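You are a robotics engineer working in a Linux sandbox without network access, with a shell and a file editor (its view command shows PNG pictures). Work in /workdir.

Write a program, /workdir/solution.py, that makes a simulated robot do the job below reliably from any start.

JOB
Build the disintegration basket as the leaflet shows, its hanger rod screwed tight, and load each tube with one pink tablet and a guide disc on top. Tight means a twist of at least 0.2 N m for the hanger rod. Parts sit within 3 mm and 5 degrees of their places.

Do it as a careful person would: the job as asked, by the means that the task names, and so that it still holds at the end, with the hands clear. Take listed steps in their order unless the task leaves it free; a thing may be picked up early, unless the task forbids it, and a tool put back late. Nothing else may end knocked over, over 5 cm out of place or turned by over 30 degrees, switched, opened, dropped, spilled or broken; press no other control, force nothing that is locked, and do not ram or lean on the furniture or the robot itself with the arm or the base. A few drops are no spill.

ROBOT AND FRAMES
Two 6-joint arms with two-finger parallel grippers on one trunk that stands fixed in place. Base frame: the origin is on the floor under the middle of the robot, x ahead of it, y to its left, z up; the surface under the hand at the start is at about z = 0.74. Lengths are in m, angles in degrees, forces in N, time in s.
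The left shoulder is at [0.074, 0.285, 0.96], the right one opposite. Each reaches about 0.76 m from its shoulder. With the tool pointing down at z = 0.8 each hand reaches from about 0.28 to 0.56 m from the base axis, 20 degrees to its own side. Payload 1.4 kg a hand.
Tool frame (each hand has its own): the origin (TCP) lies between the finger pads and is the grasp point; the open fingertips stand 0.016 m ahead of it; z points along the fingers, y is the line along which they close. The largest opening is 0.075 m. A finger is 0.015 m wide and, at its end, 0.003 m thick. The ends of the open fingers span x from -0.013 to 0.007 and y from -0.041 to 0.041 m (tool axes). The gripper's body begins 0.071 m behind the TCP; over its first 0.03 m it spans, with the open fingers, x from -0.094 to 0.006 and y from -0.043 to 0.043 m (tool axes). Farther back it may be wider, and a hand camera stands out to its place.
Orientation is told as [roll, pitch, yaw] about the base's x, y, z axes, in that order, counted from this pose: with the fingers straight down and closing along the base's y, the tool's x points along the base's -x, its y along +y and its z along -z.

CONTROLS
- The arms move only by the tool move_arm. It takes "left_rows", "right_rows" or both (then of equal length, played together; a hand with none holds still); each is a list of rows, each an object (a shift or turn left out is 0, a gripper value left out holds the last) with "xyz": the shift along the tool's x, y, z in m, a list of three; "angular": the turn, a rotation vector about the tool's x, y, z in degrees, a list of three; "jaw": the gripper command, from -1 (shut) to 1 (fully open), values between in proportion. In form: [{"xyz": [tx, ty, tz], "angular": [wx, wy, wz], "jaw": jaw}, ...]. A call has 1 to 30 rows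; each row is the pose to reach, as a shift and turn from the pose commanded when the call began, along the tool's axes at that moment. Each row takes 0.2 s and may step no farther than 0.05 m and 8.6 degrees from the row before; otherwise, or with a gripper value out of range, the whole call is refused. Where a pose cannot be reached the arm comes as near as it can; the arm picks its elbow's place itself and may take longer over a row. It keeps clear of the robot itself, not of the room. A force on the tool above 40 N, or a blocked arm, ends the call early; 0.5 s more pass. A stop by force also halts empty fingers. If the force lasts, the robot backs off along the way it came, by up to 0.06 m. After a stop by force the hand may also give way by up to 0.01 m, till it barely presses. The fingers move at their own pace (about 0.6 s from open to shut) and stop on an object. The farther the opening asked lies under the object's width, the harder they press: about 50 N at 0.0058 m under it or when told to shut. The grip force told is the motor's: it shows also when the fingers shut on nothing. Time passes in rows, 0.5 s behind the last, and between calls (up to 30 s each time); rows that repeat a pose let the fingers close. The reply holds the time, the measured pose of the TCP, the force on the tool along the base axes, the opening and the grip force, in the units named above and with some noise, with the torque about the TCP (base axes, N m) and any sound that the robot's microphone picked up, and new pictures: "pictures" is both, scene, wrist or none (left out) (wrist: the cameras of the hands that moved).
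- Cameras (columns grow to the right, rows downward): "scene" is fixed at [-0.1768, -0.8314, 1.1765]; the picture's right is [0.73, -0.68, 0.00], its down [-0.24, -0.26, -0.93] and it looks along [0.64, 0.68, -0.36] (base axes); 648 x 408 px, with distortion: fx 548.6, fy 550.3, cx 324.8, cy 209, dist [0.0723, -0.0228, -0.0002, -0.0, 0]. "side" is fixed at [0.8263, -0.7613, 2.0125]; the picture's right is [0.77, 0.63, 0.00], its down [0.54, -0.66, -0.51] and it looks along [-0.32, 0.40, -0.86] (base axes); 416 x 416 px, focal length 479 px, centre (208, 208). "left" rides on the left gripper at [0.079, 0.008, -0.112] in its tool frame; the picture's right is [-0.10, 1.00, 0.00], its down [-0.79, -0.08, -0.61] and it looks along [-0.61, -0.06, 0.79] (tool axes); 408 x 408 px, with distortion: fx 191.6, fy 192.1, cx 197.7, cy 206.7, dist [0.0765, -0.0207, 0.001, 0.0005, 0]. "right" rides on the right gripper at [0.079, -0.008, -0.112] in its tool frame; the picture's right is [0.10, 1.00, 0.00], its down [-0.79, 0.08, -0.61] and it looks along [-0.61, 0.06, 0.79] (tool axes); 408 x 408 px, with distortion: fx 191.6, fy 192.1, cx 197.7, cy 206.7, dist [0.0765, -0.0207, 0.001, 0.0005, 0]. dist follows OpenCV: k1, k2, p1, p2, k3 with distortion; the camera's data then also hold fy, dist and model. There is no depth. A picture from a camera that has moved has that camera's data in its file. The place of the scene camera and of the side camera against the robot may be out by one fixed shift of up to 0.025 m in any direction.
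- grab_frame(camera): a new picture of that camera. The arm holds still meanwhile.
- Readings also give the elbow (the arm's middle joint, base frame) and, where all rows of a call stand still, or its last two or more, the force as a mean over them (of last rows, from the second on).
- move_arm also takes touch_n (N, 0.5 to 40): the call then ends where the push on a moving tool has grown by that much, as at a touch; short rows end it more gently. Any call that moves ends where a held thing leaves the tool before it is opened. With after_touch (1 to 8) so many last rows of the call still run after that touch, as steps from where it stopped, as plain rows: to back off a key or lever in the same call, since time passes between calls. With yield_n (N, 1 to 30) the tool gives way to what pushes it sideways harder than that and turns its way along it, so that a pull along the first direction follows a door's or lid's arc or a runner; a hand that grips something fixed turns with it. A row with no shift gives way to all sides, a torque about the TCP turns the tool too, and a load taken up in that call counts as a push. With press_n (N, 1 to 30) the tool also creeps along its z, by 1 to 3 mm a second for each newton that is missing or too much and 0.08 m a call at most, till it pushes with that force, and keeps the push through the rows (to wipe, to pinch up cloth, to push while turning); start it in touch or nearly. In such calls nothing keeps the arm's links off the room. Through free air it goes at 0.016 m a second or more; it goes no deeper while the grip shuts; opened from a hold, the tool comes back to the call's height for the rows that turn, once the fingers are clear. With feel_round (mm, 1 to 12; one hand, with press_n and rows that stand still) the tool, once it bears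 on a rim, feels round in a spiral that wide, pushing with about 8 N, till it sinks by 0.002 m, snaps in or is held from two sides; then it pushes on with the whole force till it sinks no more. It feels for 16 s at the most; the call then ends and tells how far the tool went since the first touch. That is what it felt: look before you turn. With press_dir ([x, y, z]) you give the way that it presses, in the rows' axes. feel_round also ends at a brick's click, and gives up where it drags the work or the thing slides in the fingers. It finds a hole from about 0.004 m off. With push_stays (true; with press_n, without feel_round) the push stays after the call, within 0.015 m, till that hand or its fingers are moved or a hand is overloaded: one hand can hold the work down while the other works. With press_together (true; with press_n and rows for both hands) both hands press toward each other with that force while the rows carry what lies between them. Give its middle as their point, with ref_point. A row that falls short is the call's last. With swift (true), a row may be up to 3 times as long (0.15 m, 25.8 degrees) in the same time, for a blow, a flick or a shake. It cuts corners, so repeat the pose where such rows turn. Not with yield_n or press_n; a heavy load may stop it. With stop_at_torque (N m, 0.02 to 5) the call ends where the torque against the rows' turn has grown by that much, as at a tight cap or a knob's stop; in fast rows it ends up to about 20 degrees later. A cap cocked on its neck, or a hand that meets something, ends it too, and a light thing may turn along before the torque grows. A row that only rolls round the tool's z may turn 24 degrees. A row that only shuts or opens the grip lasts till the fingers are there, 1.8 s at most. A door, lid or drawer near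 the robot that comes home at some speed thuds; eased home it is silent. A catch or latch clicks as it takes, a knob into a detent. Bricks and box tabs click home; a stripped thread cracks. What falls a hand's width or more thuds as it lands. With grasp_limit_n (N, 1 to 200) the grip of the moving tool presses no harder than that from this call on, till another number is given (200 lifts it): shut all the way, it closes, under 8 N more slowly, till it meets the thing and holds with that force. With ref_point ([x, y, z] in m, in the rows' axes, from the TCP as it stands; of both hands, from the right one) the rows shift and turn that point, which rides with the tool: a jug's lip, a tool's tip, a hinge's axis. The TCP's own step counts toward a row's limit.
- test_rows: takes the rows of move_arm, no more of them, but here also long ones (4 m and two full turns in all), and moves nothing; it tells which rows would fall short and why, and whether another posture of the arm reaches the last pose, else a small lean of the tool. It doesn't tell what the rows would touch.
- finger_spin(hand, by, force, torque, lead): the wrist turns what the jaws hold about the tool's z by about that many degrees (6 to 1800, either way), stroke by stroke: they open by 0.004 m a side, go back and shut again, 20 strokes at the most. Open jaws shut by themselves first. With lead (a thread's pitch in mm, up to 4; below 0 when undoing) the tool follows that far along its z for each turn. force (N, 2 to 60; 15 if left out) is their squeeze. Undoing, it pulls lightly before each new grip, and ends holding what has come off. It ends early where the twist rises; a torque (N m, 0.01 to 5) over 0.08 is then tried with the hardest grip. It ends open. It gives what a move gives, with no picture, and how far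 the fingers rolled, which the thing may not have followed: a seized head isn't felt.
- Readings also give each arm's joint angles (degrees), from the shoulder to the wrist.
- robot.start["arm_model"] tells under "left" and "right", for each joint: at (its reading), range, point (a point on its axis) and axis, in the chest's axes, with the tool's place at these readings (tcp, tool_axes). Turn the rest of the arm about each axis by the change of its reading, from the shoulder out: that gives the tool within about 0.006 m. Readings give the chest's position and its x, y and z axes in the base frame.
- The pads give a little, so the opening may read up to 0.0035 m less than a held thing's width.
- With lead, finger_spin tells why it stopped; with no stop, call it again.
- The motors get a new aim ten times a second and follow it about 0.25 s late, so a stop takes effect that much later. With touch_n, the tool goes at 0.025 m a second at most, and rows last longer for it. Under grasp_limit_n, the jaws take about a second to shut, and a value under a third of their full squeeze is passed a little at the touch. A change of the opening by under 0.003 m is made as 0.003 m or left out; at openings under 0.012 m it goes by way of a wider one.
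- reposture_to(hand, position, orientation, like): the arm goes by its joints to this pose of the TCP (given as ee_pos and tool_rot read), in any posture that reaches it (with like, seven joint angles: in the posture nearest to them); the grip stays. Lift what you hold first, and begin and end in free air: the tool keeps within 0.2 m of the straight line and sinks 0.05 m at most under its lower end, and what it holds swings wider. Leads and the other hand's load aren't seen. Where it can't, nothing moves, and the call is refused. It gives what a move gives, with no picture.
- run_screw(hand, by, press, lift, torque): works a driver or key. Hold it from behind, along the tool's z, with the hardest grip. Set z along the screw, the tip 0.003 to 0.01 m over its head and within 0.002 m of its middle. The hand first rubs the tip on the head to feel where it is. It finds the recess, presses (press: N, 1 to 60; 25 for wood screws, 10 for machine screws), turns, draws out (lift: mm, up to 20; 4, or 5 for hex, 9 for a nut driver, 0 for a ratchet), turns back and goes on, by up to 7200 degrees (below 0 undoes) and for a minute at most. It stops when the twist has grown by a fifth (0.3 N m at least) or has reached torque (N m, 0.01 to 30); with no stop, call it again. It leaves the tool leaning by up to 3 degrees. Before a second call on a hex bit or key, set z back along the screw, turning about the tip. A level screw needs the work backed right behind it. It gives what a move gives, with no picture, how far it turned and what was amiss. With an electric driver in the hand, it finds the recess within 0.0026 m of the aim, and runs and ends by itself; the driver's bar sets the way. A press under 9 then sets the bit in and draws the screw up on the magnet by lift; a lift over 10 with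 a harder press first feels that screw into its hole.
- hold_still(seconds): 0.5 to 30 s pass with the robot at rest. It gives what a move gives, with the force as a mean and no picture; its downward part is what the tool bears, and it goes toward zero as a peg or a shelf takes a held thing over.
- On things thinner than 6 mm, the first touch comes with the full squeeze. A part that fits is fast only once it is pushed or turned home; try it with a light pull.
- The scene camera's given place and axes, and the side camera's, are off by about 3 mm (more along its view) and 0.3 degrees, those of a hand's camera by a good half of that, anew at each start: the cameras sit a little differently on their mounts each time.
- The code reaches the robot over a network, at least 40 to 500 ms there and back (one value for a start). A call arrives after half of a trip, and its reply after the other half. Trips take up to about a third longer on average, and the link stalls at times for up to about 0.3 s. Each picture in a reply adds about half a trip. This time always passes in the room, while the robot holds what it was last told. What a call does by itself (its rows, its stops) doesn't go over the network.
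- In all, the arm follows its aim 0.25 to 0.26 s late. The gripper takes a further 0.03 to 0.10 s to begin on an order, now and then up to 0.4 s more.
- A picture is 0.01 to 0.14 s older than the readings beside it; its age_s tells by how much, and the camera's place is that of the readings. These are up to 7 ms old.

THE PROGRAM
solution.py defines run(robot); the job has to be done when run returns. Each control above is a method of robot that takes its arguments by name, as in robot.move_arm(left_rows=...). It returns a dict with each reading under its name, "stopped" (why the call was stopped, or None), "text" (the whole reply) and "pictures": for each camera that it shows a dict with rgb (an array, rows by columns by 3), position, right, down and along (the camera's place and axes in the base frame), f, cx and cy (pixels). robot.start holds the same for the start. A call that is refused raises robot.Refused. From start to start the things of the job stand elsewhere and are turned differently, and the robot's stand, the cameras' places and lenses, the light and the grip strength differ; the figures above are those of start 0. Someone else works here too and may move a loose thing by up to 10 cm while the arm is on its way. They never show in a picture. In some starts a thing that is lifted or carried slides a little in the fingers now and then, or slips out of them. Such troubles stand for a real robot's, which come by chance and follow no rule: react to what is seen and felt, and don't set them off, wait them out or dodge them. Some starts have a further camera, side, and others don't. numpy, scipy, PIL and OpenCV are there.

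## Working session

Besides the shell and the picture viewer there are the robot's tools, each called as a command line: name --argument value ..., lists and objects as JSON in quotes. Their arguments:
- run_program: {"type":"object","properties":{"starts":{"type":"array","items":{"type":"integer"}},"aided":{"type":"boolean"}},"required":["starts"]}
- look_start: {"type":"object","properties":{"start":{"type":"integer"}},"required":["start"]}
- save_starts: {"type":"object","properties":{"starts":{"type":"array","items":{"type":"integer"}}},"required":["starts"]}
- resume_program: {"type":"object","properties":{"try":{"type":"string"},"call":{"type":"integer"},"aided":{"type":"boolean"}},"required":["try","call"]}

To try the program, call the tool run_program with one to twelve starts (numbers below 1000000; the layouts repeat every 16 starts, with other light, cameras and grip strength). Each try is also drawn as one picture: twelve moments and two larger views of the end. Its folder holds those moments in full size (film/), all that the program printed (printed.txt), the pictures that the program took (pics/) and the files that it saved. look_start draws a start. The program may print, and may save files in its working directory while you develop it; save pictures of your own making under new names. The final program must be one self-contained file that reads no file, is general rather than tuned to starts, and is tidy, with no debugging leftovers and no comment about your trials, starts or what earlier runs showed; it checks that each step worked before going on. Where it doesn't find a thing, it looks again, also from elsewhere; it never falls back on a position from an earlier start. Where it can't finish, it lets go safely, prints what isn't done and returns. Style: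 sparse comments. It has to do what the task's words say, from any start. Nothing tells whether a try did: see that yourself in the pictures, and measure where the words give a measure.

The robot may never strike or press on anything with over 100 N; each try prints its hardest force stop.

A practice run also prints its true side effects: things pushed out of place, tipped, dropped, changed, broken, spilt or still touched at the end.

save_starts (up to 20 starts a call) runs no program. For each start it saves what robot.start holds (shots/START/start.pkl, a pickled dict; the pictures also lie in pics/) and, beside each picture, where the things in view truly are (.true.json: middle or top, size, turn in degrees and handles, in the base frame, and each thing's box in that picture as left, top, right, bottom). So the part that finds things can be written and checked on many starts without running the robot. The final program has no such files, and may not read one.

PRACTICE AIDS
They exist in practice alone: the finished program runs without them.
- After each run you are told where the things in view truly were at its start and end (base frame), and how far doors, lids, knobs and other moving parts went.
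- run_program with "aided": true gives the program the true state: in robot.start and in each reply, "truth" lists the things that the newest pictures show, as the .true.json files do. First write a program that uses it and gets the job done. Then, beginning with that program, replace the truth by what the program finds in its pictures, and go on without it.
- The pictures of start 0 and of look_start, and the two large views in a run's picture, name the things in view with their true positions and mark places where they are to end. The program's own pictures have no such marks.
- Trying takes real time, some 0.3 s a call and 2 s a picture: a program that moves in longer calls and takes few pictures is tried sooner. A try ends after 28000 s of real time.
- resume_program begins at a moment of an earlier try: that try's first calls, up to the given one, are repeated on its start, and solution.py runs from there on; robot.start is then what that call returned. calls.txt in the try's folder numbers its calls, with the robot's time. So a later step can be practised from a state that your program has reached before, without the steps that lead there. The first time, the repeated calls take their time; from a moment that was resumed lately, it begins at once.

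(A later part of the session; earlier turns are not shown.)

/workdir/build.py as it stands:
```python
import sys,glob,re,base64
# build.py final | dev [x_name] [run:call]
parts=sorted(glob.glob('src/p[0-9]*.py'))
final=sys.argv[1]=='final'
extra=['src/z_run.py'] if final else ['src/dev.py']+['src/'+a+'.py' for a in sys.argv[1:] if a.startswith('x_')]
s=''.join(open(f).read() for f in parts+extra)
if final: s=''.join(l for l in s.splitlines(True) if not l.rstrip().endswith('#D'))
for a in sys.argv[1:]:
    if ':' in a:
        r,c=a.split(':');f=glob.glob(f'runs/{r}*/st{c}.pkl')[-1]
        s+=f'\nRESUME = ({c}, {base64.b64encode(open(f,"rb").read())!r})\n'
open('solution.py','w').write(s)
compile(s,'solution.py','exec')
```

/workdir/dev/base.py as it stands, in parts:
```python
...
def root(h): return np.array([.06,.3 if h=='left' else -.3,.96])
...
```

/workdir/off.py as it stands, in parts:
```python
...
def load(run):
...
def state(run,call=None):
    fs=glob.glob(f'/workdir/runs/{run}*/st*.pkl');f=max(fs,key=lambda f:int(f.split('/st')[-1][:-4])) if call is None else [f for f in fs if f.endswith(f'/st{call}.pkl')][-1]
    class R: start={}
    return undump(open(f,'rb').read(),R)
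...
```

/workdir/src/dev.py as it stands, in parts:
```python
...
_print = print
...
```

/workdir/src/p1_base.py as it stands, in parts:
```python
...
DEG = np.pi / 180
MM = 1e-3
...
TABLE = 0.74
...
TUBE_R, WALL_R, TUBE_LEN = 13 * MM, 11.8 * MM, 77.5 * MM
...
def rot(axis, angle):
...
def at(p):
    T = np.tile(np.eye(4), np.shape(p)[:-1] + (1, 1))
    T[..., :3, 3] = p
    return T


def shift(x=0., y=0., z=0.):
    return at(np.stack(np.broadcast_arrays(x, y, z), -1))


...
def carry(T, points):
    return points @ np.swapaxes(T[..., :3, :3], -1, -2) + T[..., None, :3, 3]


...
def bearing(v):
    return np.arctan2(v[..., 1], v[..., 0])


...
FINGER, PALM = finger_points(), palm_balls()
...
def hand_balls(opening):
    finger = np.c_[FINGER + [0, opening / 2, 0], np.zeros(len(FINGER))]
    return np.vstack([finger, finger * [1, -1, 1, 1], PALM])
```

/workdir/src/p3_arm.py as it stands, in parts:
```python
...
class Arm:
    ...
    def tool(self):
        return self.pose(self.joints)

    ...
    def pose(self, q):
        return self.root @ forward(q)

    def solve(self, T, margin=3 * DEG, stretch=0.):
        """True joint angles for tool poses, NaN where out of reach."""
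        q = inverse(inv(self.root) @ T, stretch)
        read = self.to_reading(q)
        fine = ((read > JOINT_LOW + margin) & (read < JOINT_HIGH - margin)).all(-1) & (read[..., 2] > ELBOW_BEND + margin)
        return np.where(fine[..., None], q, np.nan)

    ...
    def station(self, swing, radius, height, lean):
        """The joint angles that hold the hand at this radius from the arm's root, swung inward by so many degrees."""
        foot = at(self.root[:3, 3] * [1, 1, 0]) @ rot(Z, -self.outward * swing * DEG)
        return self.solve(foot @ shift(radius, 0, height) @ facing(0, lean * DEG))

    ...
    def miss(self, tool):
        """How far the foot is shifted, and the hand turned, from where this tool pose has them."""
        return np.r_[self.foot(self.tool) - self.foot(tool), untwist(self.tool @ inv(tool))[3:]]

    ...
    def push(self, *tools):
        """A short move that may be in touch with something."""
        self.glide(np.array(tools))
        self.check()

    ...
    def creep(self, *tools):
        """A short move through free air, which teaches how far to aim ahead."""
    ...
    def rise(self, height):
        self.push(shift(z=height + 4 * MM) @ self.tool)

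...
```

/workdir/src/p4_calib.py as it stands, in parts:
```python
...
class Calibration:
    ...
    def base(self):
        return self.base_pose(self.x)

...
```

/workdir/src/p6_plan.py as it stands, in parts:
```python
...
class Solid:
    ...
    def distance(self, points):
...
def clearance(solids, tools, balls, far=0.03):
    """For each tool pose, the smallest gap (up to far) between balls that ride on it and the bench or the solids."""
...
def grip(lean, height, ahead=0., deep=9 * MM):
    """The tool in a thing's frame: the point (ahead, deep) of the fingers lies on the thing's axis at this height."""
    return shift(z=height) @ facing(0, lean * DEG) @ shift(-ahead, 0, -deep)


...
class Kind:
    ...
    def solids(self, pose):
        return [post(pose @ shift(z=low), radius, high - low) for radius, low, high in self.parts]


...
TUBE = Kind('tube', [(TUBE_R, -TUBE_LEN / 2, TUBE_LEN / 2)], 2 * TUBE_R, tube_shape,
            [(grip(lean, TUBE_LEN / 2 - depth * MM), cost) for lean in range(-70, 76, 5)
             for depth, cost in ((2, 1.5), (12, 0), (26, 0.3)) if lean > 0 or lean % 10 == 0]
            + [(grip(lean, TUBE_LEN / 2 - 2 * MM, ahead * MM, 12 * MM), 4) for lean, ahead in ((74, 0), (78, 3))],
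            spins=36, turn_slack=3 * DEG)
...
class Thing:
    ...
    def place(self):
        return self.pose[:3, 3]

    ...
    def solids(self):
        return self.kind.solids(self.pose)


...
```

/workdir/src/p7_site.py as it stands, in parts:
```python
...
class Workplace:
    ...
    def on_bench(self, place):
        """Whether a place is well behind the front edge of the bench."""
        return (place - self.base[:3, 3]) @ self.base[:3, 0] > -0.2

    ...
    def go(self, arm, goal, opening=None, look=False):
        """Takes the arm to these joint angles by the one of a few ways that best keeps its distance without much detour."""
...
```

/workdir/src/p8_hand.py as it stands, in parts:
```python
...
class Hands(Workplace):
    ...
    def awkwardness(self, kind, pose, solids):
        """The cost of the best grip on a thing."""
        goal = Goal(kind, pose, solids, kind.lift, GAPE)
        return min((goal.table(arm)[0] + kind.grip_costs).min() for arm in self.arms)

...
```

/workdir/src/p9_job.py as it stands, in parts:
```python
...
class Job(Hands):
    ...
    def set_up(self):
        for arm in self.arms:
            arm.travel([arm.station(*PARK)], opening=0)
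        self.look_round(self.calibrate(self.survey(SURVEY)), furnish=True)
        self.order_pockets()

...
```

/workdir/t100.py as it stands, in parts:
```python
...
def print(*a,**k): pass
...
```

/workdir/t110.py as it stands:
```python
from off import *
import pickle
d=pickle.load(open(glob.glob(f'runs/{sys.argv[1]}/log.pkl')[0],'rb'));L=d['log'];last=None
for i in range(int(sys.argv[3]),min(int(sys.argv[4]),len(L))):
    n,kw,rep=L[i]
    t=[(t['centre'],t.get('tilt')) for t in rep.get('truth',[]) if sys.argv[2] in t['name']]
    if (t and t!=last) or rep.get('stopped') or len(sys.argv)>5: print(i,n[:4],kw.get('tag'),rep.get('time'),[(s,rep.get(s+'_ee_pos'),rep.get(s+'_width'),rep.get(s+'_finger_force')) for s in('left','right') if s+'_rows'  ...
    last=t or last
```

```bash
cd /workdir && grep -n -v "glide" runs/040_start63/dbg.txt | cut -c1-170 | sed -n 125,200p; grep -n "" runs/050_start127/dbg.txt | sed -n 28,80p | cut -c1-190
```

```text
226:  slid 24 26 [ 1.3   1.48 -2.07] [-0.54 -3.16  0.63]
227:  load [24.    0.41] [0.15 0.63 0.23] [-0.43 -0.68  0.52]
228:  lower plate 0.8 35 [ 0.26 -0.29 -0.38] [-0.11 -0.05 -0.06]
234:  slid 17 21 [ -5.13  -3.12 -20.08] [ 0.58 11.25 -1.02]
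235:  load [17.    0.26] [-0.56  0.14  0.17] [-0.36  0.8   0.41]
236:  lower plate 0.83 109 [-0.17 -0.46 -0.46] [-0.03 -0.1  -0.17]
242:  enter [0. 0. 0.] [ 0.31  0.7  -5.66]
243:  slid 18 20 [ 3.75  1.07 -1.22] [ 0.5  -7.14 -0.34]
244:  load [18.    0.27] [ 0.44 -0.42 -0.25] [ 0.5 -0.4 -0.6]
245:  sunk 5.9
247:  tube 0.62 15 [-1.33  0.11 -0.56] [-0. -0. -0.]
248:DUMP 212
249:TUBE 4 [826.68 274.78 778.83] ('left', 16.7, False, 78, 12) call 212
250:  go right 2 0 0 [ 236. -400. 1000.] [-30.  -5. 105.  81.   0.   0.]
251:  go left 1 -41 -14 [816. 275. 856.] [ -2.  85.  27. -10.  -2.  -1.]
252:  sight tube 0.23 12 [-0.12  0.8  -0.66] 1.0
253:SETBACK the tube is not where it was call 216
254:DUMP 216
256:  go left 1 -75 -25 [298. 397. 980.] [22.  7. 97. 76.  0.  0.]
257:  go left 1 -75 -25 [316. 277. 980.] [-5.  7. 97. 76.  0.  0.]
258:  go left 1 -70 -23 [270. 150. 980.] [-35.   7.  97.  76.   0.   0.]
259:  go left 1 -68 -23 [404.  28. 980.] [-38.  35.  58.  72.   0.   0.]
260:  go left 1 -75 -25 [468. 142. 980.] [-21.  35.  58.  72.   0.   0.]
261:  go left 1 -75 -25 [497. 276. 980.] [-3. 35. 58. 72.  0.  0.]
262:  go left 1 -75 -25 [478. 428. 980.] [17. 36. 58. 72.  0.  0.]
263:  go left 1 -75 -25 [ 230.  400. 1000.] [ 30.  -6. 106.  80.   0.   0.]
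264:  go right 1 -75 -25 [ 304. -397.  980.] [-22.   8.  97.  76.   0.   0.]
265:  go right 1 -75 -25 [ 322. -277.  980.] [ 5.  8. 97. 76. -0. -0.]
266:  go right 1 -75 -25 [ 276. -151.  980.] [35.  7. 97. 76. -0. -0.]
267:  go right 1 -75 -25 [409. -29. 980.] [38. 36. 57. 73. -0. -0.]
268:  go right 1 -75 -25 [ 474. -142.  980.] [21. 36. 57. 73. -0. -0.]
269:  go right 1 -75 -25 [ 502. -277.  980.] [ 3. 36. 57. 73. -0. -0.]
270:  go right 1 -75 -25 [ 484. -428.  980.] [-17.  36.  57.  73.   0.   0.]
271:  rim 0 0.97 [ 0.63  0.25 -0.78]
272:  rim 1 0.99 [ 0.67  0.43 -0.77]
273:  rim 2 1.0 [ 0.46 -0.3  -0.54]
274:  rim 3 0.96 [ 0.59  0.09 -0.63]
275:  rim 5 0.98 [ 0.48  0.25 -0.7 ]
276:tube [(0.61, 825, 274, 777), (0.28, 852, 278, 751), (0.18, 881, 259, 755)]
277:top plate [(0.92, 469, 61, 748)]
278:rod [(0.7, 525, -287, 759), (0.28, 348, -212, 759), (0.27, 279, -299, 760), (0.27, 692, -322, 760), (0.26, 709, -371, 760)]
279:tablet [(0.98, 289, -84, 745), (0.91, 329, -109, 751), (0.91, 460, -41, 744), (0.9, 321, -181, 758), (0.89, 574, -166, 745), (0.89, 361, 4, 744)]
280:disc [(0.99, 333, -309, 761), (0.99, 403, -140, 759), (0.99, 368, -224, 760), (0.98, 350, -267, 761), (0.96, 385, -182, 760), (0.95, 421, -97, 759), (0.34, 324, -176,
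281:DUMP 233
282:TUBE 4 [824.52 274.47 778.98] ('left', 16.4, False, 78, 12) call 233
283:  go right 1 -75 -25 [ 236. -400. 1000.] [-30.  -5. 105.  81.   0.   0.]
284:  go left 1 -41 -14 [813. 275. 856.] [ -2.  83.  31. -12.  -2.  -1.]
285:  sight tube 0.2 11 [-0.11  1.67 -0.5 ] 0.9
289:  sight tube 0.32 29 [ 0.22  2.25 -0.9 ] 4.1
295:  tips 71.48199592844479 [ 0.64 -0.37  0.6 ]
296:  width 0.0239 26.4
298:  go left 37 12 -3 [ 260. -142.  799.] [-56.  58.  62.  60.  13. -86.]
299:  slid 22 44 [-0.31 -0.95 -7.82] [ 0.2  -0.21 -0.9 ]
300:  load [44.    0.56] [-0.31 -0.95 -7.82] [ 0.2  -0.21 -0.9 ]
308:  slid 43 47 [-0.12  0.07 -0.24] [-0.1  -0.41 -0.03]
309:  load [43.    0.56] [-0.15  0.18 -0.24] [-0.14 -0.25  0.11]
312:DUMP 262
313:TUBE 4 [ 229.46 -159.41  752.25] ('right', 3.3, False, 15, 15) call 262
314:  go left 1 -21 -7 [ 230.  400. 1000.] [ 30.  -6. 106.  80.   0.   0.]
315:  go right 1 -13 -5 [ 255. -145.  796.] [ 37.  33. 113.  50.  -2.   6.]
316:  sight tube 0.51 49 [-0.64  4.43  0.03] 1.4
320:  sight tube 0.56 54 [-0.64  1.16  0.07] 1.0
325:  tips 30.96036926453854 [-0.51  0.36 -0.13]
326:  width 0.0249 21.1
328:  go right 1 -29 -10 [ 243. -136.  795.] [ 47.  32. 114.  49.   3. -13.]
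329:  slid 40 41 [ 0.22 -0.23 -1.89] [ 0.19  2.38 -0.74]
330:  load [40.    0.55] [ 0.11 -0.37 -1.27] [ 0.18  2.03 -0.7 ]
335:  slid 35 45 [ -1.05  -0.1  -19.34] [-0.14  5.12  0.88]
336:  load [35.    0.48] [-0.05 -0.01 -0.24] [-0.01 -0.05  0.02]
339:DUMP 285
340:TUBE 4 [ 229.46 -159.41  752.25] ('right', 9.6, True, 35, 55) call 285
341:  go right 1 -9 -4 [ 250. -123.  795.] [49. 52. 89. 73.  6. -9.]
342:  sight tube 0.68 65 [-0.69 -1.52  0.2 ] 1.6
346:  sight tube 0.7 67 [-0.16 -0.06  0.03] 1.0
353:  tips 30.640597206148914 [-1.5  -0.86  0.82]
354:  width 0.0245 20.3
28:  go left 4 10 -8 [630. 102. 916.] [-10.  62.  36.  55.  48.  83.]
29:calibration 20 [1.5 1.4 1.1 2.4 2.7 2.8 1.1 2.5 2.1 3.6 3.  3.  2.  1.  1.2 1.3 1.4 2.1 1.  2. ] [ 0.6  -0.04 -0.79] [array([-0.31, -0.09, -0.59, -2.47, -0.68,  0.52]), array([ 0.09,  0.2
30:  rim 0 0.06 True
31:  rim 1 0.12 True
32:  rim 2 0.17 True
33:  rim 3 0.09 True
34:  rim 4 0.12 True
35:  rim 5 0.04 True
36:tube [(0.68, 828, 275, 777), (0.67, 736, -152, 777), (0.61, 686, 290, 777), (0.58, 596, 217, 777), (0.57, 649, 36, 778), (0.46, 580, 104, 778), (0.28, 852, 284, 754)]
37:top plate [(0.81, 469, 61, 747)]
38:rod [(0.73, 525, -287, 759), (0.27, 729, -426, 760), (0.21, 331, -173, 760), (0.2, 277, -303, 760), (0.18, 156, -110, 760)]
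39:tablet [(0.89, 290, -83, 745), (0.88, 322, -180, 758), (0.83, 329, -108, 750), (0.8, 460, -40, 743), (0.76, 361, 4, 743), (0.76, 574, -166, 743)]
40:disc [(0.96, 368, -224, 759), (0.95, 333, -309, 759), (0.93, 351, -267, 759), (0.92, 421, -97, 759), (0.91, 404, -139, 759), (0.9, 386, -182, 759)]
41:DUMP 37
42:TUBE 5 [827.57 275.15 778.81] None call 37
43:FETCH tube [827.57 275.15 778.81] None call 37
44:DRAG tube [827.57 275.15 778.81] 0 inf ()
45:SETBACK the tube cannot be reached call 37
46:DUMP 37
47:   glide [-0.68 -0.63 -4.6   0.02 -0.15  0.05] lead [-0.03 -1.5  -1.15 -0.    0.    0.  ] 0.0 [4.7, -0.5, 0.6] 
48:  go left 1 18 -35 [312. 345. 980.] [10.  7. 97. 76.  0.  0.]
49:  go left 1 6 -35 [305. 224. 980.] [-16.   7.  97.  76.   0.   0.]
50:  go left 4 23 0 [234. 110. 980.] [-46.   7.  97.  76.   0.   0.]
51:  go left 5 19 0 [341. -37. 980.] [-50.  35.  57.  72.   0.   0.]
52:  go left 1 6 -35 [426.  61. 980.] [-33.  35.  57.  72.   0.   0.]
53:  go left 1 6 -35 [482. 187. 980.] [-15.  36.  57.  72.   0.   0.]
54:  go left 1 7 -35 [494. 339. 980.] [ 5. 36. 57. 72.  0.  0.]
55:  go left 1 12 -35 [ 229.  399. 1000.] [ 30.  -6. 106.  80.   0.   0.]
56:  go right 1 5 -35 [ 319. -346.  980.] [-10.   8.  97.  76.   0.   0.]
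57:  go right 1 6 -35 [ 313. -224.  980.] [17.  8. 97. 76. -0. -0.]
58:  go right 5 15 -5 [ 242. -110.  980.] [46.  7. 97. 76. -1. -0.]
59:  go right 3 14 -5 [348.  36. 980.] [49. 36. 57. 72. -1. -0.]
60:  go right 1 6 -35 [434. -61. 980.] [33. 36. 57. 72. -0. -0.]
61:  go right 1 7 -35 [ 489. -187.  980.] [15. 36. 57. 72. -0. -0.]
62:  go right 1 7 -35 [ 502. -340.  980.] [-5. 36. 57. 72.  0.  0.]
63:  rim 0 0.09 True
64:  rim 1 0.07 True
65:  rim 2 0.09 True
66:  rim 3 0.07 True
67:  rim 4 0.09 True
68:  rim 5 0.12 True
69:tube [(0.77, 648, 36, 778), (0.72, 735, -151, 778), (0.72, 686, 290, 778), (0.72, 579, 105, 778), (0.7, 596, 216, 778), (0.59, 826, 275, 777), (0.26, 849, 280, 754), (0.17, 717, -132, 781
70:top plate [(0.9, 469, 61, 748)]
71:rod [(0.74, 525, -287, 760), (0.35, 782, -376, 761), (0.34, 288, -278, 761), (0.29, 310, -225, 760), (0.22, 699, -326, 761)]
72:tablet [(0.96, 574, -167, 743), (0.88, 322, -180, 758), (0.87, 290, -84, 745), (0.87, 460, -40, 744), (0.86, 329, -109, 750), (0.76, 361, 4, 744)]
73:disc [(0.99, 351, -267, 760), (0.97, 403, -140, 759), (0.97, 386, -182, 760), (0.96, 333, -309, 760), (0.96, 421, -97, 759), (0.95, 368, -224, 759), (0.33, 324, -177, 757)]
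74:DUMP 54
75:TUBE 5 [825.95 274.6  779.01] None call 54
76:FETCH tube [825.95 274.6  779.01] ('left', 19.4, 81, 13) call 54
77:  go right 1 12 -35 [ 237. -399. 1000.] [-30.  -5. 106.  80.   0.   0.]
78:  go left 34 101 2 [814. 272. 859.] [ -5.  86.  27. -12. -16.  -3.]
79:  sight tube 0.32 16 [-1.42 -0.33 -2.02] 0.9
80:   glide [-0.15 -1.6   1.37  0.09  0.05 -0.06] lead [-0.   -2.71 -4.06 -0.    0.   -0.  ] 0.0 [-0.3, 1.1, 0.3] 
```

```bash
cd /workdir && grep -n "" runs/050_start127/dbg.txt | sed -n 76,100p | cut -c1-190; python3 t110.py 050_start127 tube 56 72 all 2>&1 | cut -c1-220 | head -40
```

```text
76:FETCH tube [825.95 274.6  779.01] ('left', 19.4, 81, 13) call 54
77:  go right 1 12 -35 [ 237. -399. 1000.] [-30.  -5. 106.  80.   0.   0.]
78:  go left 34 101 2 [814. 272. 859.] [ -5.  86.  27. -12. -16.  -3.]
79:  sight tube 0.32 16 [-1.42 -0.33 -2.02] 0.9
80:   glide [-0.15 -1.6   1.37  0.09  0.05 -0.06] lead [-0.   -2.71 -4.06 -0.    0.   -0.  ] 0.0 [-0.3, 1.1, 0.3] 
81:   glide [ 1.05 -1.67  1.38  0.08 -0.26 -0.07] lead [ 0.22  1.46 -5.09 -0.    0.    0.  ] 0.22 [2.1, -0.2, -0.4] 
82:   glide [ 0.24 -1.98  0.48  0.03 -0.48 -0.23] lead [-0.54  3.47 -6.12 -0.    0.    0.  ] 0.29 [9.1, 0.1, -1.7] 
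83:  sight tube 0.51 49 [ 0.02 -0.77  0.65] 4.0
84:   glide [ 0.19 -0.21 -3.19 -0.09 -0.15 -0.25] lead [-0.71  5.06 -6.48 -0.    0.    0.  ] 0.3 [4.1, -0.2, -0.5] 
85:   glide [-0.39  0.58  0.62 -0.05 -0.34 -0.15] lead [-0.85  5.21 -4.09  0.    0.    0.  ] 0.3 [-1.5, -0.8, 1.2] 
86:   glide [ 1.25  0.33  1.34 -0.12 -0.66 -0.18] lead [-0.66  1.81 -4.55  0.    0.    0.  ] 0.14 [0.8, 1.8, 0.1] 
87:   glide [-0.05  0.44  0.83 -0.12 -0.66 -0.19] lead [-1.6   1.57 -5.55  0.    0.    0.  ] 0.05 [10.9, -0.7, -4.0] 
88:   glide [-1.27  0.76 -2.1  -0.07 -0.24 -0.12] lead [-1.59  0.78 -6.17  0.    0.    0.  ] 0.07 [-2.3, 0.4, 0.4] 
89:  tips 72.76498883336919 [-1.27  0.76 -2.1 ]
90:  width 0.0004 0.2
91:   glide [ -4.93   0.15 -20.05   0.14   1.45  -0.06] lead [-0.66 -0.48 -4.6   0.    0.    0.  ] 0.09 [-8.0, 0.7, 0.0] 
92:SETBACK the tube was missed call 70
93:DUMP 70
94:   glide [ -1.71   0.42 -11.96   0.08   0.42   0.14] lead [-0.66 -0.48 -4.6   0.    0.    0.  ] 0.03 [1.5, 0.6, -2.0] 
95:  go left 38 78 2 [297. 396. 980.] [22.  7. 97. 76.  0.  0.]
96:  go left 1 6 -35 [315. 276. 980.] [-5.  7. 97. 76.  0.  0.]
97:  go left 1 7 -22 [269. 150. 980.] [-35.   7.  97.  76.   0.   0.]
98:  go left 1 9 -22 [403.  28. 980.] [-38.  35.  57.  72.   0.   0.]
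99:  go left 1 6 -35 [467. 141. 980.] [-21.  36.  57.  72.   0.   0.]
100:  go left 1 6 -35 [496. 276. 980.] [-3. 36. 57. 72.  0.  0.]
56 move hover 226.1 [('left', [0.7098, 0.3905, 0.9421], 0.0359, 0.1)] [([0.64, 0.039, 0.779], 0), ([0.675, 0.292, 0.779], 0), ([0.728, -0.148, 0.779], 0), ([0.815, 0.278, 0.779], 0), ([0.57, 0.107, 0.779], 0), ([0.586, 0
57 move hover 230.0 [('left', [0.8141, 0.2775, 0.8533], 0.0359, 0.1)] [([0.64, 0.039, 0.779], 0), ([0.675, 0.292, 0.779], 0), ([0.728, -0.148, 0.779], 0), ([0.815, 0.278, 0.779], 0), ([0.57, 0.107, 0.779], 0), ([0.586, 0
58 move hover 231.4 [('left', [0.8125, 0.2728, 0.8377], 0.0359, 0.1)] [([0.64, 0.039, 0.779], 0), ([0.675, 0.292, 0.779], 0), ([0.728, -0.148, 0.779], 0), ([0.815, 0.278, 0.779], 0), ([0.57, 0.107, 0.779], 0), ([0.586, 0
59 move hover 232.7 [('left', [0.8139, 0.2756, 0.8277], 0.0359, 0.1)] [([0.64, 0.039, 0.779], 0), ([0.675, 0.292, 0.779], 0), ([0.728, -0.148, 0.779], 0), ([0.815, 0.278, 0.779], 0), ([0.57, 0.107, 0.779], 0), ([0.586, 0
60 move hover 233.7 [('left', [0.8131, 0.2761, 0.8198], 0.0359, 0.0)] [([0.64, 0.039, 0.779], 0), ([0.675, 0.292, 0.779], 0), ([0.728, -0.148, 0.779], 0), ([0.815, 0.278, 0.779], 0), ([0.57, 0.107, 0.779], 0), ([0.586, 0
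61 grab at None [] [([0.64, 0.039, 0.779], 0), ([0.675, 0.292, 0.779], 0), ([0.728, -0.148, 0.779], 0), ([0.815, 0.278, 0.779], 0), ([0.57, 0.107, 0.779], 0), ([0.586, 0.219, 0.779], 0)]  
62 move at 236.2 [('left', [0.8131, 0.2771, 0.8168], 0.0359, 0.0)] [([0.64, 0.039, 0.779], 0), ([0.675, 0.292, 0.779], 0), ([0.728, -0.148, 0.779], 0), ([0.815, 0.278, 0.779], 0), ([0.57, 0.107, 0.779], 0), ([0.586, 0.21
63 move at 238.5 [('left', [0.8125, 0.2779, 0.8206], 0.0359, 0.1)] [([0.64, 0.039, 0.779], 0), ([0.675, 0.292, 0.779], 0), ([0.728, -0.148, 0.779], 0), ([0.815, 0.278, 0.779], 0), ([0.57, 0.107, 0.779], 0), ([0.586, 0.21
64 move at 239.6 [('left', [0.8142, 0.2755, 0.8183], 0.0359, 0.1)] [([0.64, 0.039, 0.779], 0), ([0.675, 0.292, 0.779], 0), ([0.728, -0.148, 0.779], 0), ([0.815, 0.278, 0.779], 0), ([0.57, 0.107, 0.779], 0), ([0.586, 0.21
65 move at 240.8 [('left', [0.8128, 0.2744, 0.8158], 0.0359, 0.0)] [([0.64, 0.039, 0.779], 0), ([0.675, 0.292, 0.779], 0), ([0.728, -0.148, 0.779], 0), ([0.815, 0.278, 0.779], 0), ([0.57, 0.107, 0.779], 0), ([0.586, 0.21
66 move at 241.9 [('left', [0.8115, 0.275, 0.8109], 0.0359, 0.0)] [([0.64, 0.039, 0.779], 0), ([0.675, 0.292, 0.779], 0), ([0.728, -0.148, 0.779], 0), ([0.815, 0.278, 0.779], 0), ([0.57, 0.107, 0.779], 0), ([0.586, 0.219
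67 grab at None [] [([0.64, 0.039, 0.779], 0), ([0.675, 0.292, 0.779], 0), ([0.728, -0.148, 0.779], 0), ([0.815, 0.278, 0.779], 0), ([0.57, 0.107, 0.779], 0), ([0.586, 0.219, 0.779], 0)]  
68 move at 245.3 [('left', [0.8124, 0.2751, 0.8108], 0.0004, 0.2)] [([0.64, 0.039, 0.779], 0), ([0.675, 0.292, 0.779], 0), ([0.728, -0.148, 0.779], 0), ([0.861, 0.288, 0.753], 90), ([0.57, 0.107, 0.779], 0), ([0.586, 0.2
69 move at 247.0 [('left', [0.8126, 0.2751, 0.8106], 0.0363, 0.1)] [([0.64, 0.039, 0.779], 0), ([0.675, 0.292, 0.779], 0), ([0.728, -0.148, 0.779], 0), ([0.861, 0.288, 0.753], 90), ([0.57, 0.107, 0.779], 0), ([0.586, 0.2
70 move at 248.7 [('left', [0.8073, 0.2757, 0.8296], 0.0363, 0.0)] [([0.64, 0.039, 0.779], 0), ([0.675, 0.292, 0.779], 0), ([0.728, -0.148, 0.779], 0), ([0.861, 0.288, 0.753], 90), ([0.57, 0.107, 0.779], 0), ([0.586, 0.2
71 move at 250.4 [('left', [0.8055, 0.2756, 0.8516], 0.0363, 0.1)] [([0.64, 0.039, 0.779], 0), ([0.675, 0.292, 0.779], 0), ([0.728, -0.148, 0.779], 0), ([0.861, 0.288, 0.753], 90), ([0.57, 0.107, 0.779], 0), ([0.586, 0.2
```

```bash
cd /workdir && cat > t114.py <<'EOF'
import pickle,glob,json,numpy as np
np.set_printoptions(precision=1,suppress=True,linewidth=200)
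d=pickle.load(open('runs/050_start127/log.pkl','rb'))
s=d['log'][0][2]
for side in ('left',):
    for j in s['arm_model'][side] if isinstance(s['arm_model'][side],list) else s['arm_model'][side].items(): print(j)
print(s['chest position'])
EOF
python3 t114.py | cut -c1-900; ls shots | tr '\n' ' '
```

```text
('at', [42.93, 14.56, 0.0, 90.2, 75.14, 90.26, 42.76])
('range', [[-148.0, 173.0], [-88.0, 118.0], [0.0, 0.0], [2.0, 175.0], [-88.0, 88.0], [2.0, 178.0], [-118.0, 118.0]])
('point', [[0.06, 0.3, -0.0409], [0.0746, 0.2864, 0.0], [0.0746, 0.2864, 0.0], [0.1232, 0.2412, 0.2555], [0.3079, 0.0694, 0.2511], [0.3369, 0.0424, 0.1772], [0.3082, 0.0694, 0.1418]])
('axis', [[0.0, 0.0, -1.0], [0.681, 0.7322, 0.0], [0.0, 0.0, 0.0], [0.681, 0.7322, 0.0], [0.681, 0.7322, 0.0], [0.7322, -0.681, 0.0017], [-0.0043, -0.0022, 1.0]])
('slides', [False, False, False, False, False, False, False])
('tcp', [0.2647, 0.0698, 0.0106])
('tool_axes', [[-1.0, 0.0029, -0.0043], [0.0029, 1.0, 0.0022], [0.0043, 0.0022, -1.0]])
[-0.0001, -0.0001, 0.9599]
0 1 10 11 12 13 14 15 2 3 4 5 6 7 8 9 
```

```bash
cd /workdir && cat > t115.py <<'EOF'
from off import *
for run,call in (('050_start127',54),('040_start63',233),('039_start47',276)):
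    try: job=state(run,call)
    except Exception as e: print(run,e);continue
    t=max((t for t in job.loose if t.kind is TUBE),key=lambda t:t.place[0]);arm=job.arms[0]
    print(run,t.place*1e3,arm.root[:3,3]*1e3,arm.offset/DEG)
    yaw=bearing(t.place-arm.root[:3,3])
    for lean in (66,70,72,74,76,78,80,82):
        out=[]
        for depth in (0,2,4,6,9,12):
            best=None
            for deep in np.arange(15,-1,-1):
                T=at(t.place)@rot(Z,yaw)@grip(lean,TUBE_LEN/2-depth*MM,0,deep*MM)
                q=arm.solve(T,5*DEG)
                if not np.isnan(q).any(): best=deep,clearance([],T[None],PALM,.05)[0]*1e3
            out.append(f'd{depth}:'+(f'{best[0]:2d}/{best[1]:3.0f}' if best else '  -   '))
        print(lean,*out)
    print('awk',job.awkwardness(TUBE,t.pose,job.solids(t)),job.awkwardness(TUBE,t.pose,job.fixed+job.fences))
EOF
python3 t115.py
```

```text
050_start127 [825.95 274.6  779.01] [ 56.17 299.02 959.43] [-0.31 -0.09 -0.59 -2.47 -0.68  0.52]
66 d0:  -    d2:  -    d4:  -    d6:  -    d9:  -    d12:  -   
70 d0:  -    d2:  -    d4:  -    d6:  -    d9:  -    d12:  -   
72 d0:  -    d2:  -    d4:  -    d6:  -    d9:  -    d12:  -   
74 d0:  -    d2:  -    d4:  -    d6:  -    d9:  -    d12:  -   
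76 d0:14/ 10 d2:14/  8 d4:14/  6 d6:14/  4 d9:14/  1 d12:15/ -2
78 d0:11/  4 d2:11/  2 d4:11/  0 d6:11/ -2 d9:12/ -4 d12:12/ -7
80 d0: 9/ -1 d2: 9/ -3 d4: 9/ -5 d6: 9/ -7 d9:10/-10 d12:10/-13
82 d0: 7/ -6 d2: 7/ -8 d4: 7/-10 d6: 7/-12 d9: 8/-15 d12: 8/-18
awk inf 14.914787008391652
040_start63 [824.52 274.47 778.98] [ 57.16 299.53 960.96] [-0.26 -0.35 -0.08 -2.78 -0.35  0.46]
66 d0:  -    d2:  -    d4:  -    d6:  -    d9:  -    d12:  -   
70 d0:  -    d2:  -    d4:  -    d6:  -    d9:  -    d12:  -   
72 d0:  -    d2:  -    d4:  -    d6:  -    d9:  -    d12:  -   
74 d0:15/ 16 d2:15/ 14 d4:15/ 12 d6:15/ 10 d9:15/  7 d12:  -   
76 d0:11/  9 d2:12/  8 d4:12/  6 d6:12/  4 d9:12/  1 d12:13/ -2
78 d0: 9/  4 d2: 9/  2 d4: 9/ -0 d6: 9/ -2 d9:10/ -5 d12:10/ -8
80 d0: 6/ -2 d2: 7/ -4 d4: 7/ -6 d6: 7/ -8 d9: 7/-11 d12: 8/-13
82 d0: 5/ -7 d2: 5/ -9 d4: 5/-11 d6: 5/-13 d9: 6/-16 d12: 6/-19
awk 12.190355082605231 12.190355082605231
039_start47 [825.79 274.68 778.93] [ 56.53 299.81 960.74] [-0.28 -0.02 -0.52 -2.55 -0.54  0.47]
66 d0:  -    d2:  -    d4:  -    d6:  -    d9:  -    d12:  -   
70 d0:  -    d2:  -    d4:  -    d6:  -    d9:  -    d12:  -   
72 d0:  -    d2:  -    d4:  -    d6:  -    d9:  -    d12:  -   
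74 d0:  -    d2:  -    d4:  -    d6:  -    d9:  -    d12:  -   
76 d0:13/ 10 d2:13/  8 d4:14/  6 d6:14/  4 d9:14/  1 d12:14/ -2
78 d0:11/  4 d2:11/  2 d4:11/  0 d6:11/ -2 d9:11/ -5 d12:12/ -8
80 d0: 8/ -1 d2: 8/ -3 d4: 9/ -5 d6: 9/ -7 d9: 9/-10 d12:10/-13
82 d0: 6/ -7 d2: 7/ -9 d4: 7/-11 d6: 7/-13 d9: 8/-15 d12: 8/-18
awk 13.163707978324487 13.163707978324487
```

```bash
cd /workdir && cat > src/x_cam.py <<'EOF'


def main(job):
    if job.base is None: job.set_up()
    solids = job.solids()
    for lean in (82, 74):
        opts = []
        for arm in job.arms:
            for swing in range(-40, 60, 4):
                for radius in (0.6, 0.64, 0.68, 0.72):
                    q = arm.station(swing, radius, 0.86, lean)
                    if np.isnan(q).any(): continue
                    T = arm.pose(q); low = shift(z=-0.08) @ T
                    if np.isnan(arm.solve(low)).any(): continue
                    cam = (T @ arm.mount)[:3, 3]
                    if not job.on_bench(cam - 0.05 * job.base[:3, 0]): continue
                    pts = carry(low, hand_balls(0)[:, :3])
                    opts.append((min(s.distance(pts).min() for s in solids), arm, q))
        g, arm, q = max(opts, key=lambda o: o[0])
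        _print('lean', lean, arm.side, g, arm.pose(q)[:3, 3], q / DEG)
        job.go(arm, q, 0)
        T = arm.pose(q)
        arm.creep(shift(z=-0.01) @ T); arm.creep(shift(z=-0.02) @ T)
        for d in np.arange(0.024, 0.10, 0.004):
            arm.push(shift(z=-d) @ T)
            m = arm.miss(shift(z=-d) @ T)
            P = carry(arm.tool, PALM[:, :3])
            _print(round(d * 1e3), 'tcp', round(arm.tool[2, 3] * 1e3, 1), 'ball', round(((P[:, 2] - PALM[:, 3]).min() - TABLE) * 1e3, 1), 'lean', round(np.arccos(-arm.tool[2, 2]) / DEG, 1), 'miss', round(m[2] * 1e3, 1), arm.reply[arm.side + '_wrist_force'])
            if m[2] > 14 * MM: break
        job.robot.grab_frame(camera='scene')
        arm.rise(0.08)
EOF
python3 build.py dev x_cam && echo ok
```

```text
ok
```

run_program --starts '[127]' --aided true

```text
start 127: the program ran to its end; ended at 185 s after 71 calls; force stops 0; side effects: none; picture: runs/051_start127/film.png
truly, at the start (base frame, m): basket tube middle [0.64, 0.039, 0.779], turned 164.0 degrees; pink test tablet middle [0.452, -0.039, 0.743], turned 4.0 degrees; guide disc middle [0.414, -0.096, 0.759], turned -112.0 degrees; basket tube middle [0.675, 0.292, 0.779], turned 69.0 degrees; pink test tablet middle [0.282, -0.083, 0.743], turned 73.0 degrees; guide disc middle [0.397, -0.138, 0.759], turned -112.0 degrees; basket tube middle [0.728, -0.148, 0.779], turned 127.0 degrees; pink test tablet middle [0.567, -0.164, 0.743], turned -163.0 degrees; guide disc middle [0.379, -0.181, 0.759], turned -112.0 degrees; basket tube middle [0.815, 0.278, 0.779], turned 57.0 degrees; pink test tablet middle [0.353, 0.005, 0.743], turned -47.0 degrees; guide disc middle [0.362, -0.224, 0.759], turned -112.0 degrees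; basket tube middle [0.57, 0.107, 0.779], turned 54.0 degrees; pink test tablet middle [0.322, -0.108, 0.749], turned -7.0 degrees; guide disc middle [0.345, -0.266, 0.759], turned -112.0 degrees; basket tube middle [0.586, 0.219, 0.779], turned -37.0 degrees
truly, at the end (base frame, m): basket tube middle [0.64, 0.039, 0.779], turned 164.0 degrees; pink test tablet middle [0.452, -0.039, 0.743], turned 4.0 degrees; guide disc middle [0.414, -0.096, 0.759], turned -112.0 degrees; basket tube middle [0.675, 0.292, 0.779], turned 69.0 degrees; pink test tablet middle [0.282, -0.083, 0.743], turned 73.0 degrees; guide disc middle [0.397, -0.138, 0.759], turned -112.0 degrees; basket tube middle [0.728, -0.148, 0.779], turned 127.0 degrees; pink test tablet middle [0.567, -0.164, 0.743], turned -163.0 degrees; guide disc middle [0.379, -0.181, 0.759], turned -112.0 degrees; basket tube middle [0.815, 0.278, 0.779], turned 57.0 degrees; pink test tablet middle [0.353, 0.005, 0.743], turned -47.0 degrees; guide disc middle [0.362, -0.224, 0.759], turned -112.0 degrees; basket tube middle [0.57, 0.107, 0.779], turned 54.0 degrees; pink test tablet middle [0.322, -0.108, 0.749], turned -7.0 degrees; guide disc middle [0.345, -0.266, 0.759], turned -112.0 degrees; basket tube middle [0.586, 0.219, 0.779], turned -37.0 degrees
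lean 82 right 0.12337180554580654 [ 0.7  -0.53  0.86] [-20.01  60.65  81.59 -43.6    0.02  -0.21]
24 tcp 837.5 ball 12.4 lean 81.9 miss 1.5 [-0.9, 0.1, 0.8]
28 tcp 831.7 ball 7.2 lean 81.7 miss -0.3 [-2.5, -0.2, 1.1]
32 tcp 828.1 ball 3.6 lean 81.7 miss 0.1 [-1.8, 1.5, 0.8]
36 tcp 823.8 ball -0.7 lean 81.7 miss -0.2 [-2.1, 0.2, 0.7]
40 tcp 823.4 ball -2.1 lean 82.1 miss 3.4 [-9.8, 3.1, 6.0]
44 tcp 824.7 ball -2.0 lean 82.6 miss 8.7 [-3.6, 1.1, 2.6]
48 tcp 825.7 ball -2.0 lean 83.1 miss 13.7 [-3.1, 1.6, 5.0]
52 tcp 827.1 ball -2.0 lean 83.7 miss 19.1 [-1.0, -0.3, 4.1]
lean 74 right 0.11759096878300981 [ 0.7  -0.53  0.86] [-20.01  58.95  76.46 -28.76   0.05  -0.2 ]
24 tcp 836.0 ball 29.5 lean 74.2 miss -0.0 [-0.4, -1.1, 1.0]
28 tcp 830.5 ball 24.5 lean 74.0 miss -1.5 [-1.2, 0.1, -0.1]
32 tcp 828.0 ball 21.3 lean 74.3 miss 0.0 [0.5, -0.2, 0.7]
36 tcp 822.6 ball 16.7 lean 74.0 miss -1.4 [-3.0, 0.4, 1.7]
40 tcp 816.5 ball 11.0 lean 73.8 miss -3.5 [-1.8, 0.4, 0.5]
44 tcp 813.1 ball 7.9 lean 73.7 miss -2.9 [-3.0, 1.1, 1.1]
48 tcp 810.6 ball 4.6 lean 74.0 miss -1.4 [-4.1, 0.9, 1.6]
52 tcp 803.4 ball -1.8 lean 73.7 miss -4.6 [-3.2, 0.7, 1.4]
56 tcp 803.5 ball -2.4 lean 74.0 miss -0.5 [-4.7, 0.8, 2.8]
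60 tcp 805.0 ball -1.9 lean 74.4 miss 5.0 [-2.7, 0.6, 2.9]
64 tcp 804.6 ball -2.8 lean 74.6 miss 8.6 [-8.0, 2.5, 5.8]
68 tcp 805.2 ball -3.0 lean 74.9 miss 13.2 [-5.4, 2.2, 7.0]
72 tcp 805.7 ball -3.0 lean 75.1 miss 17.7 [-6.2, 1.8, 7.7]
```

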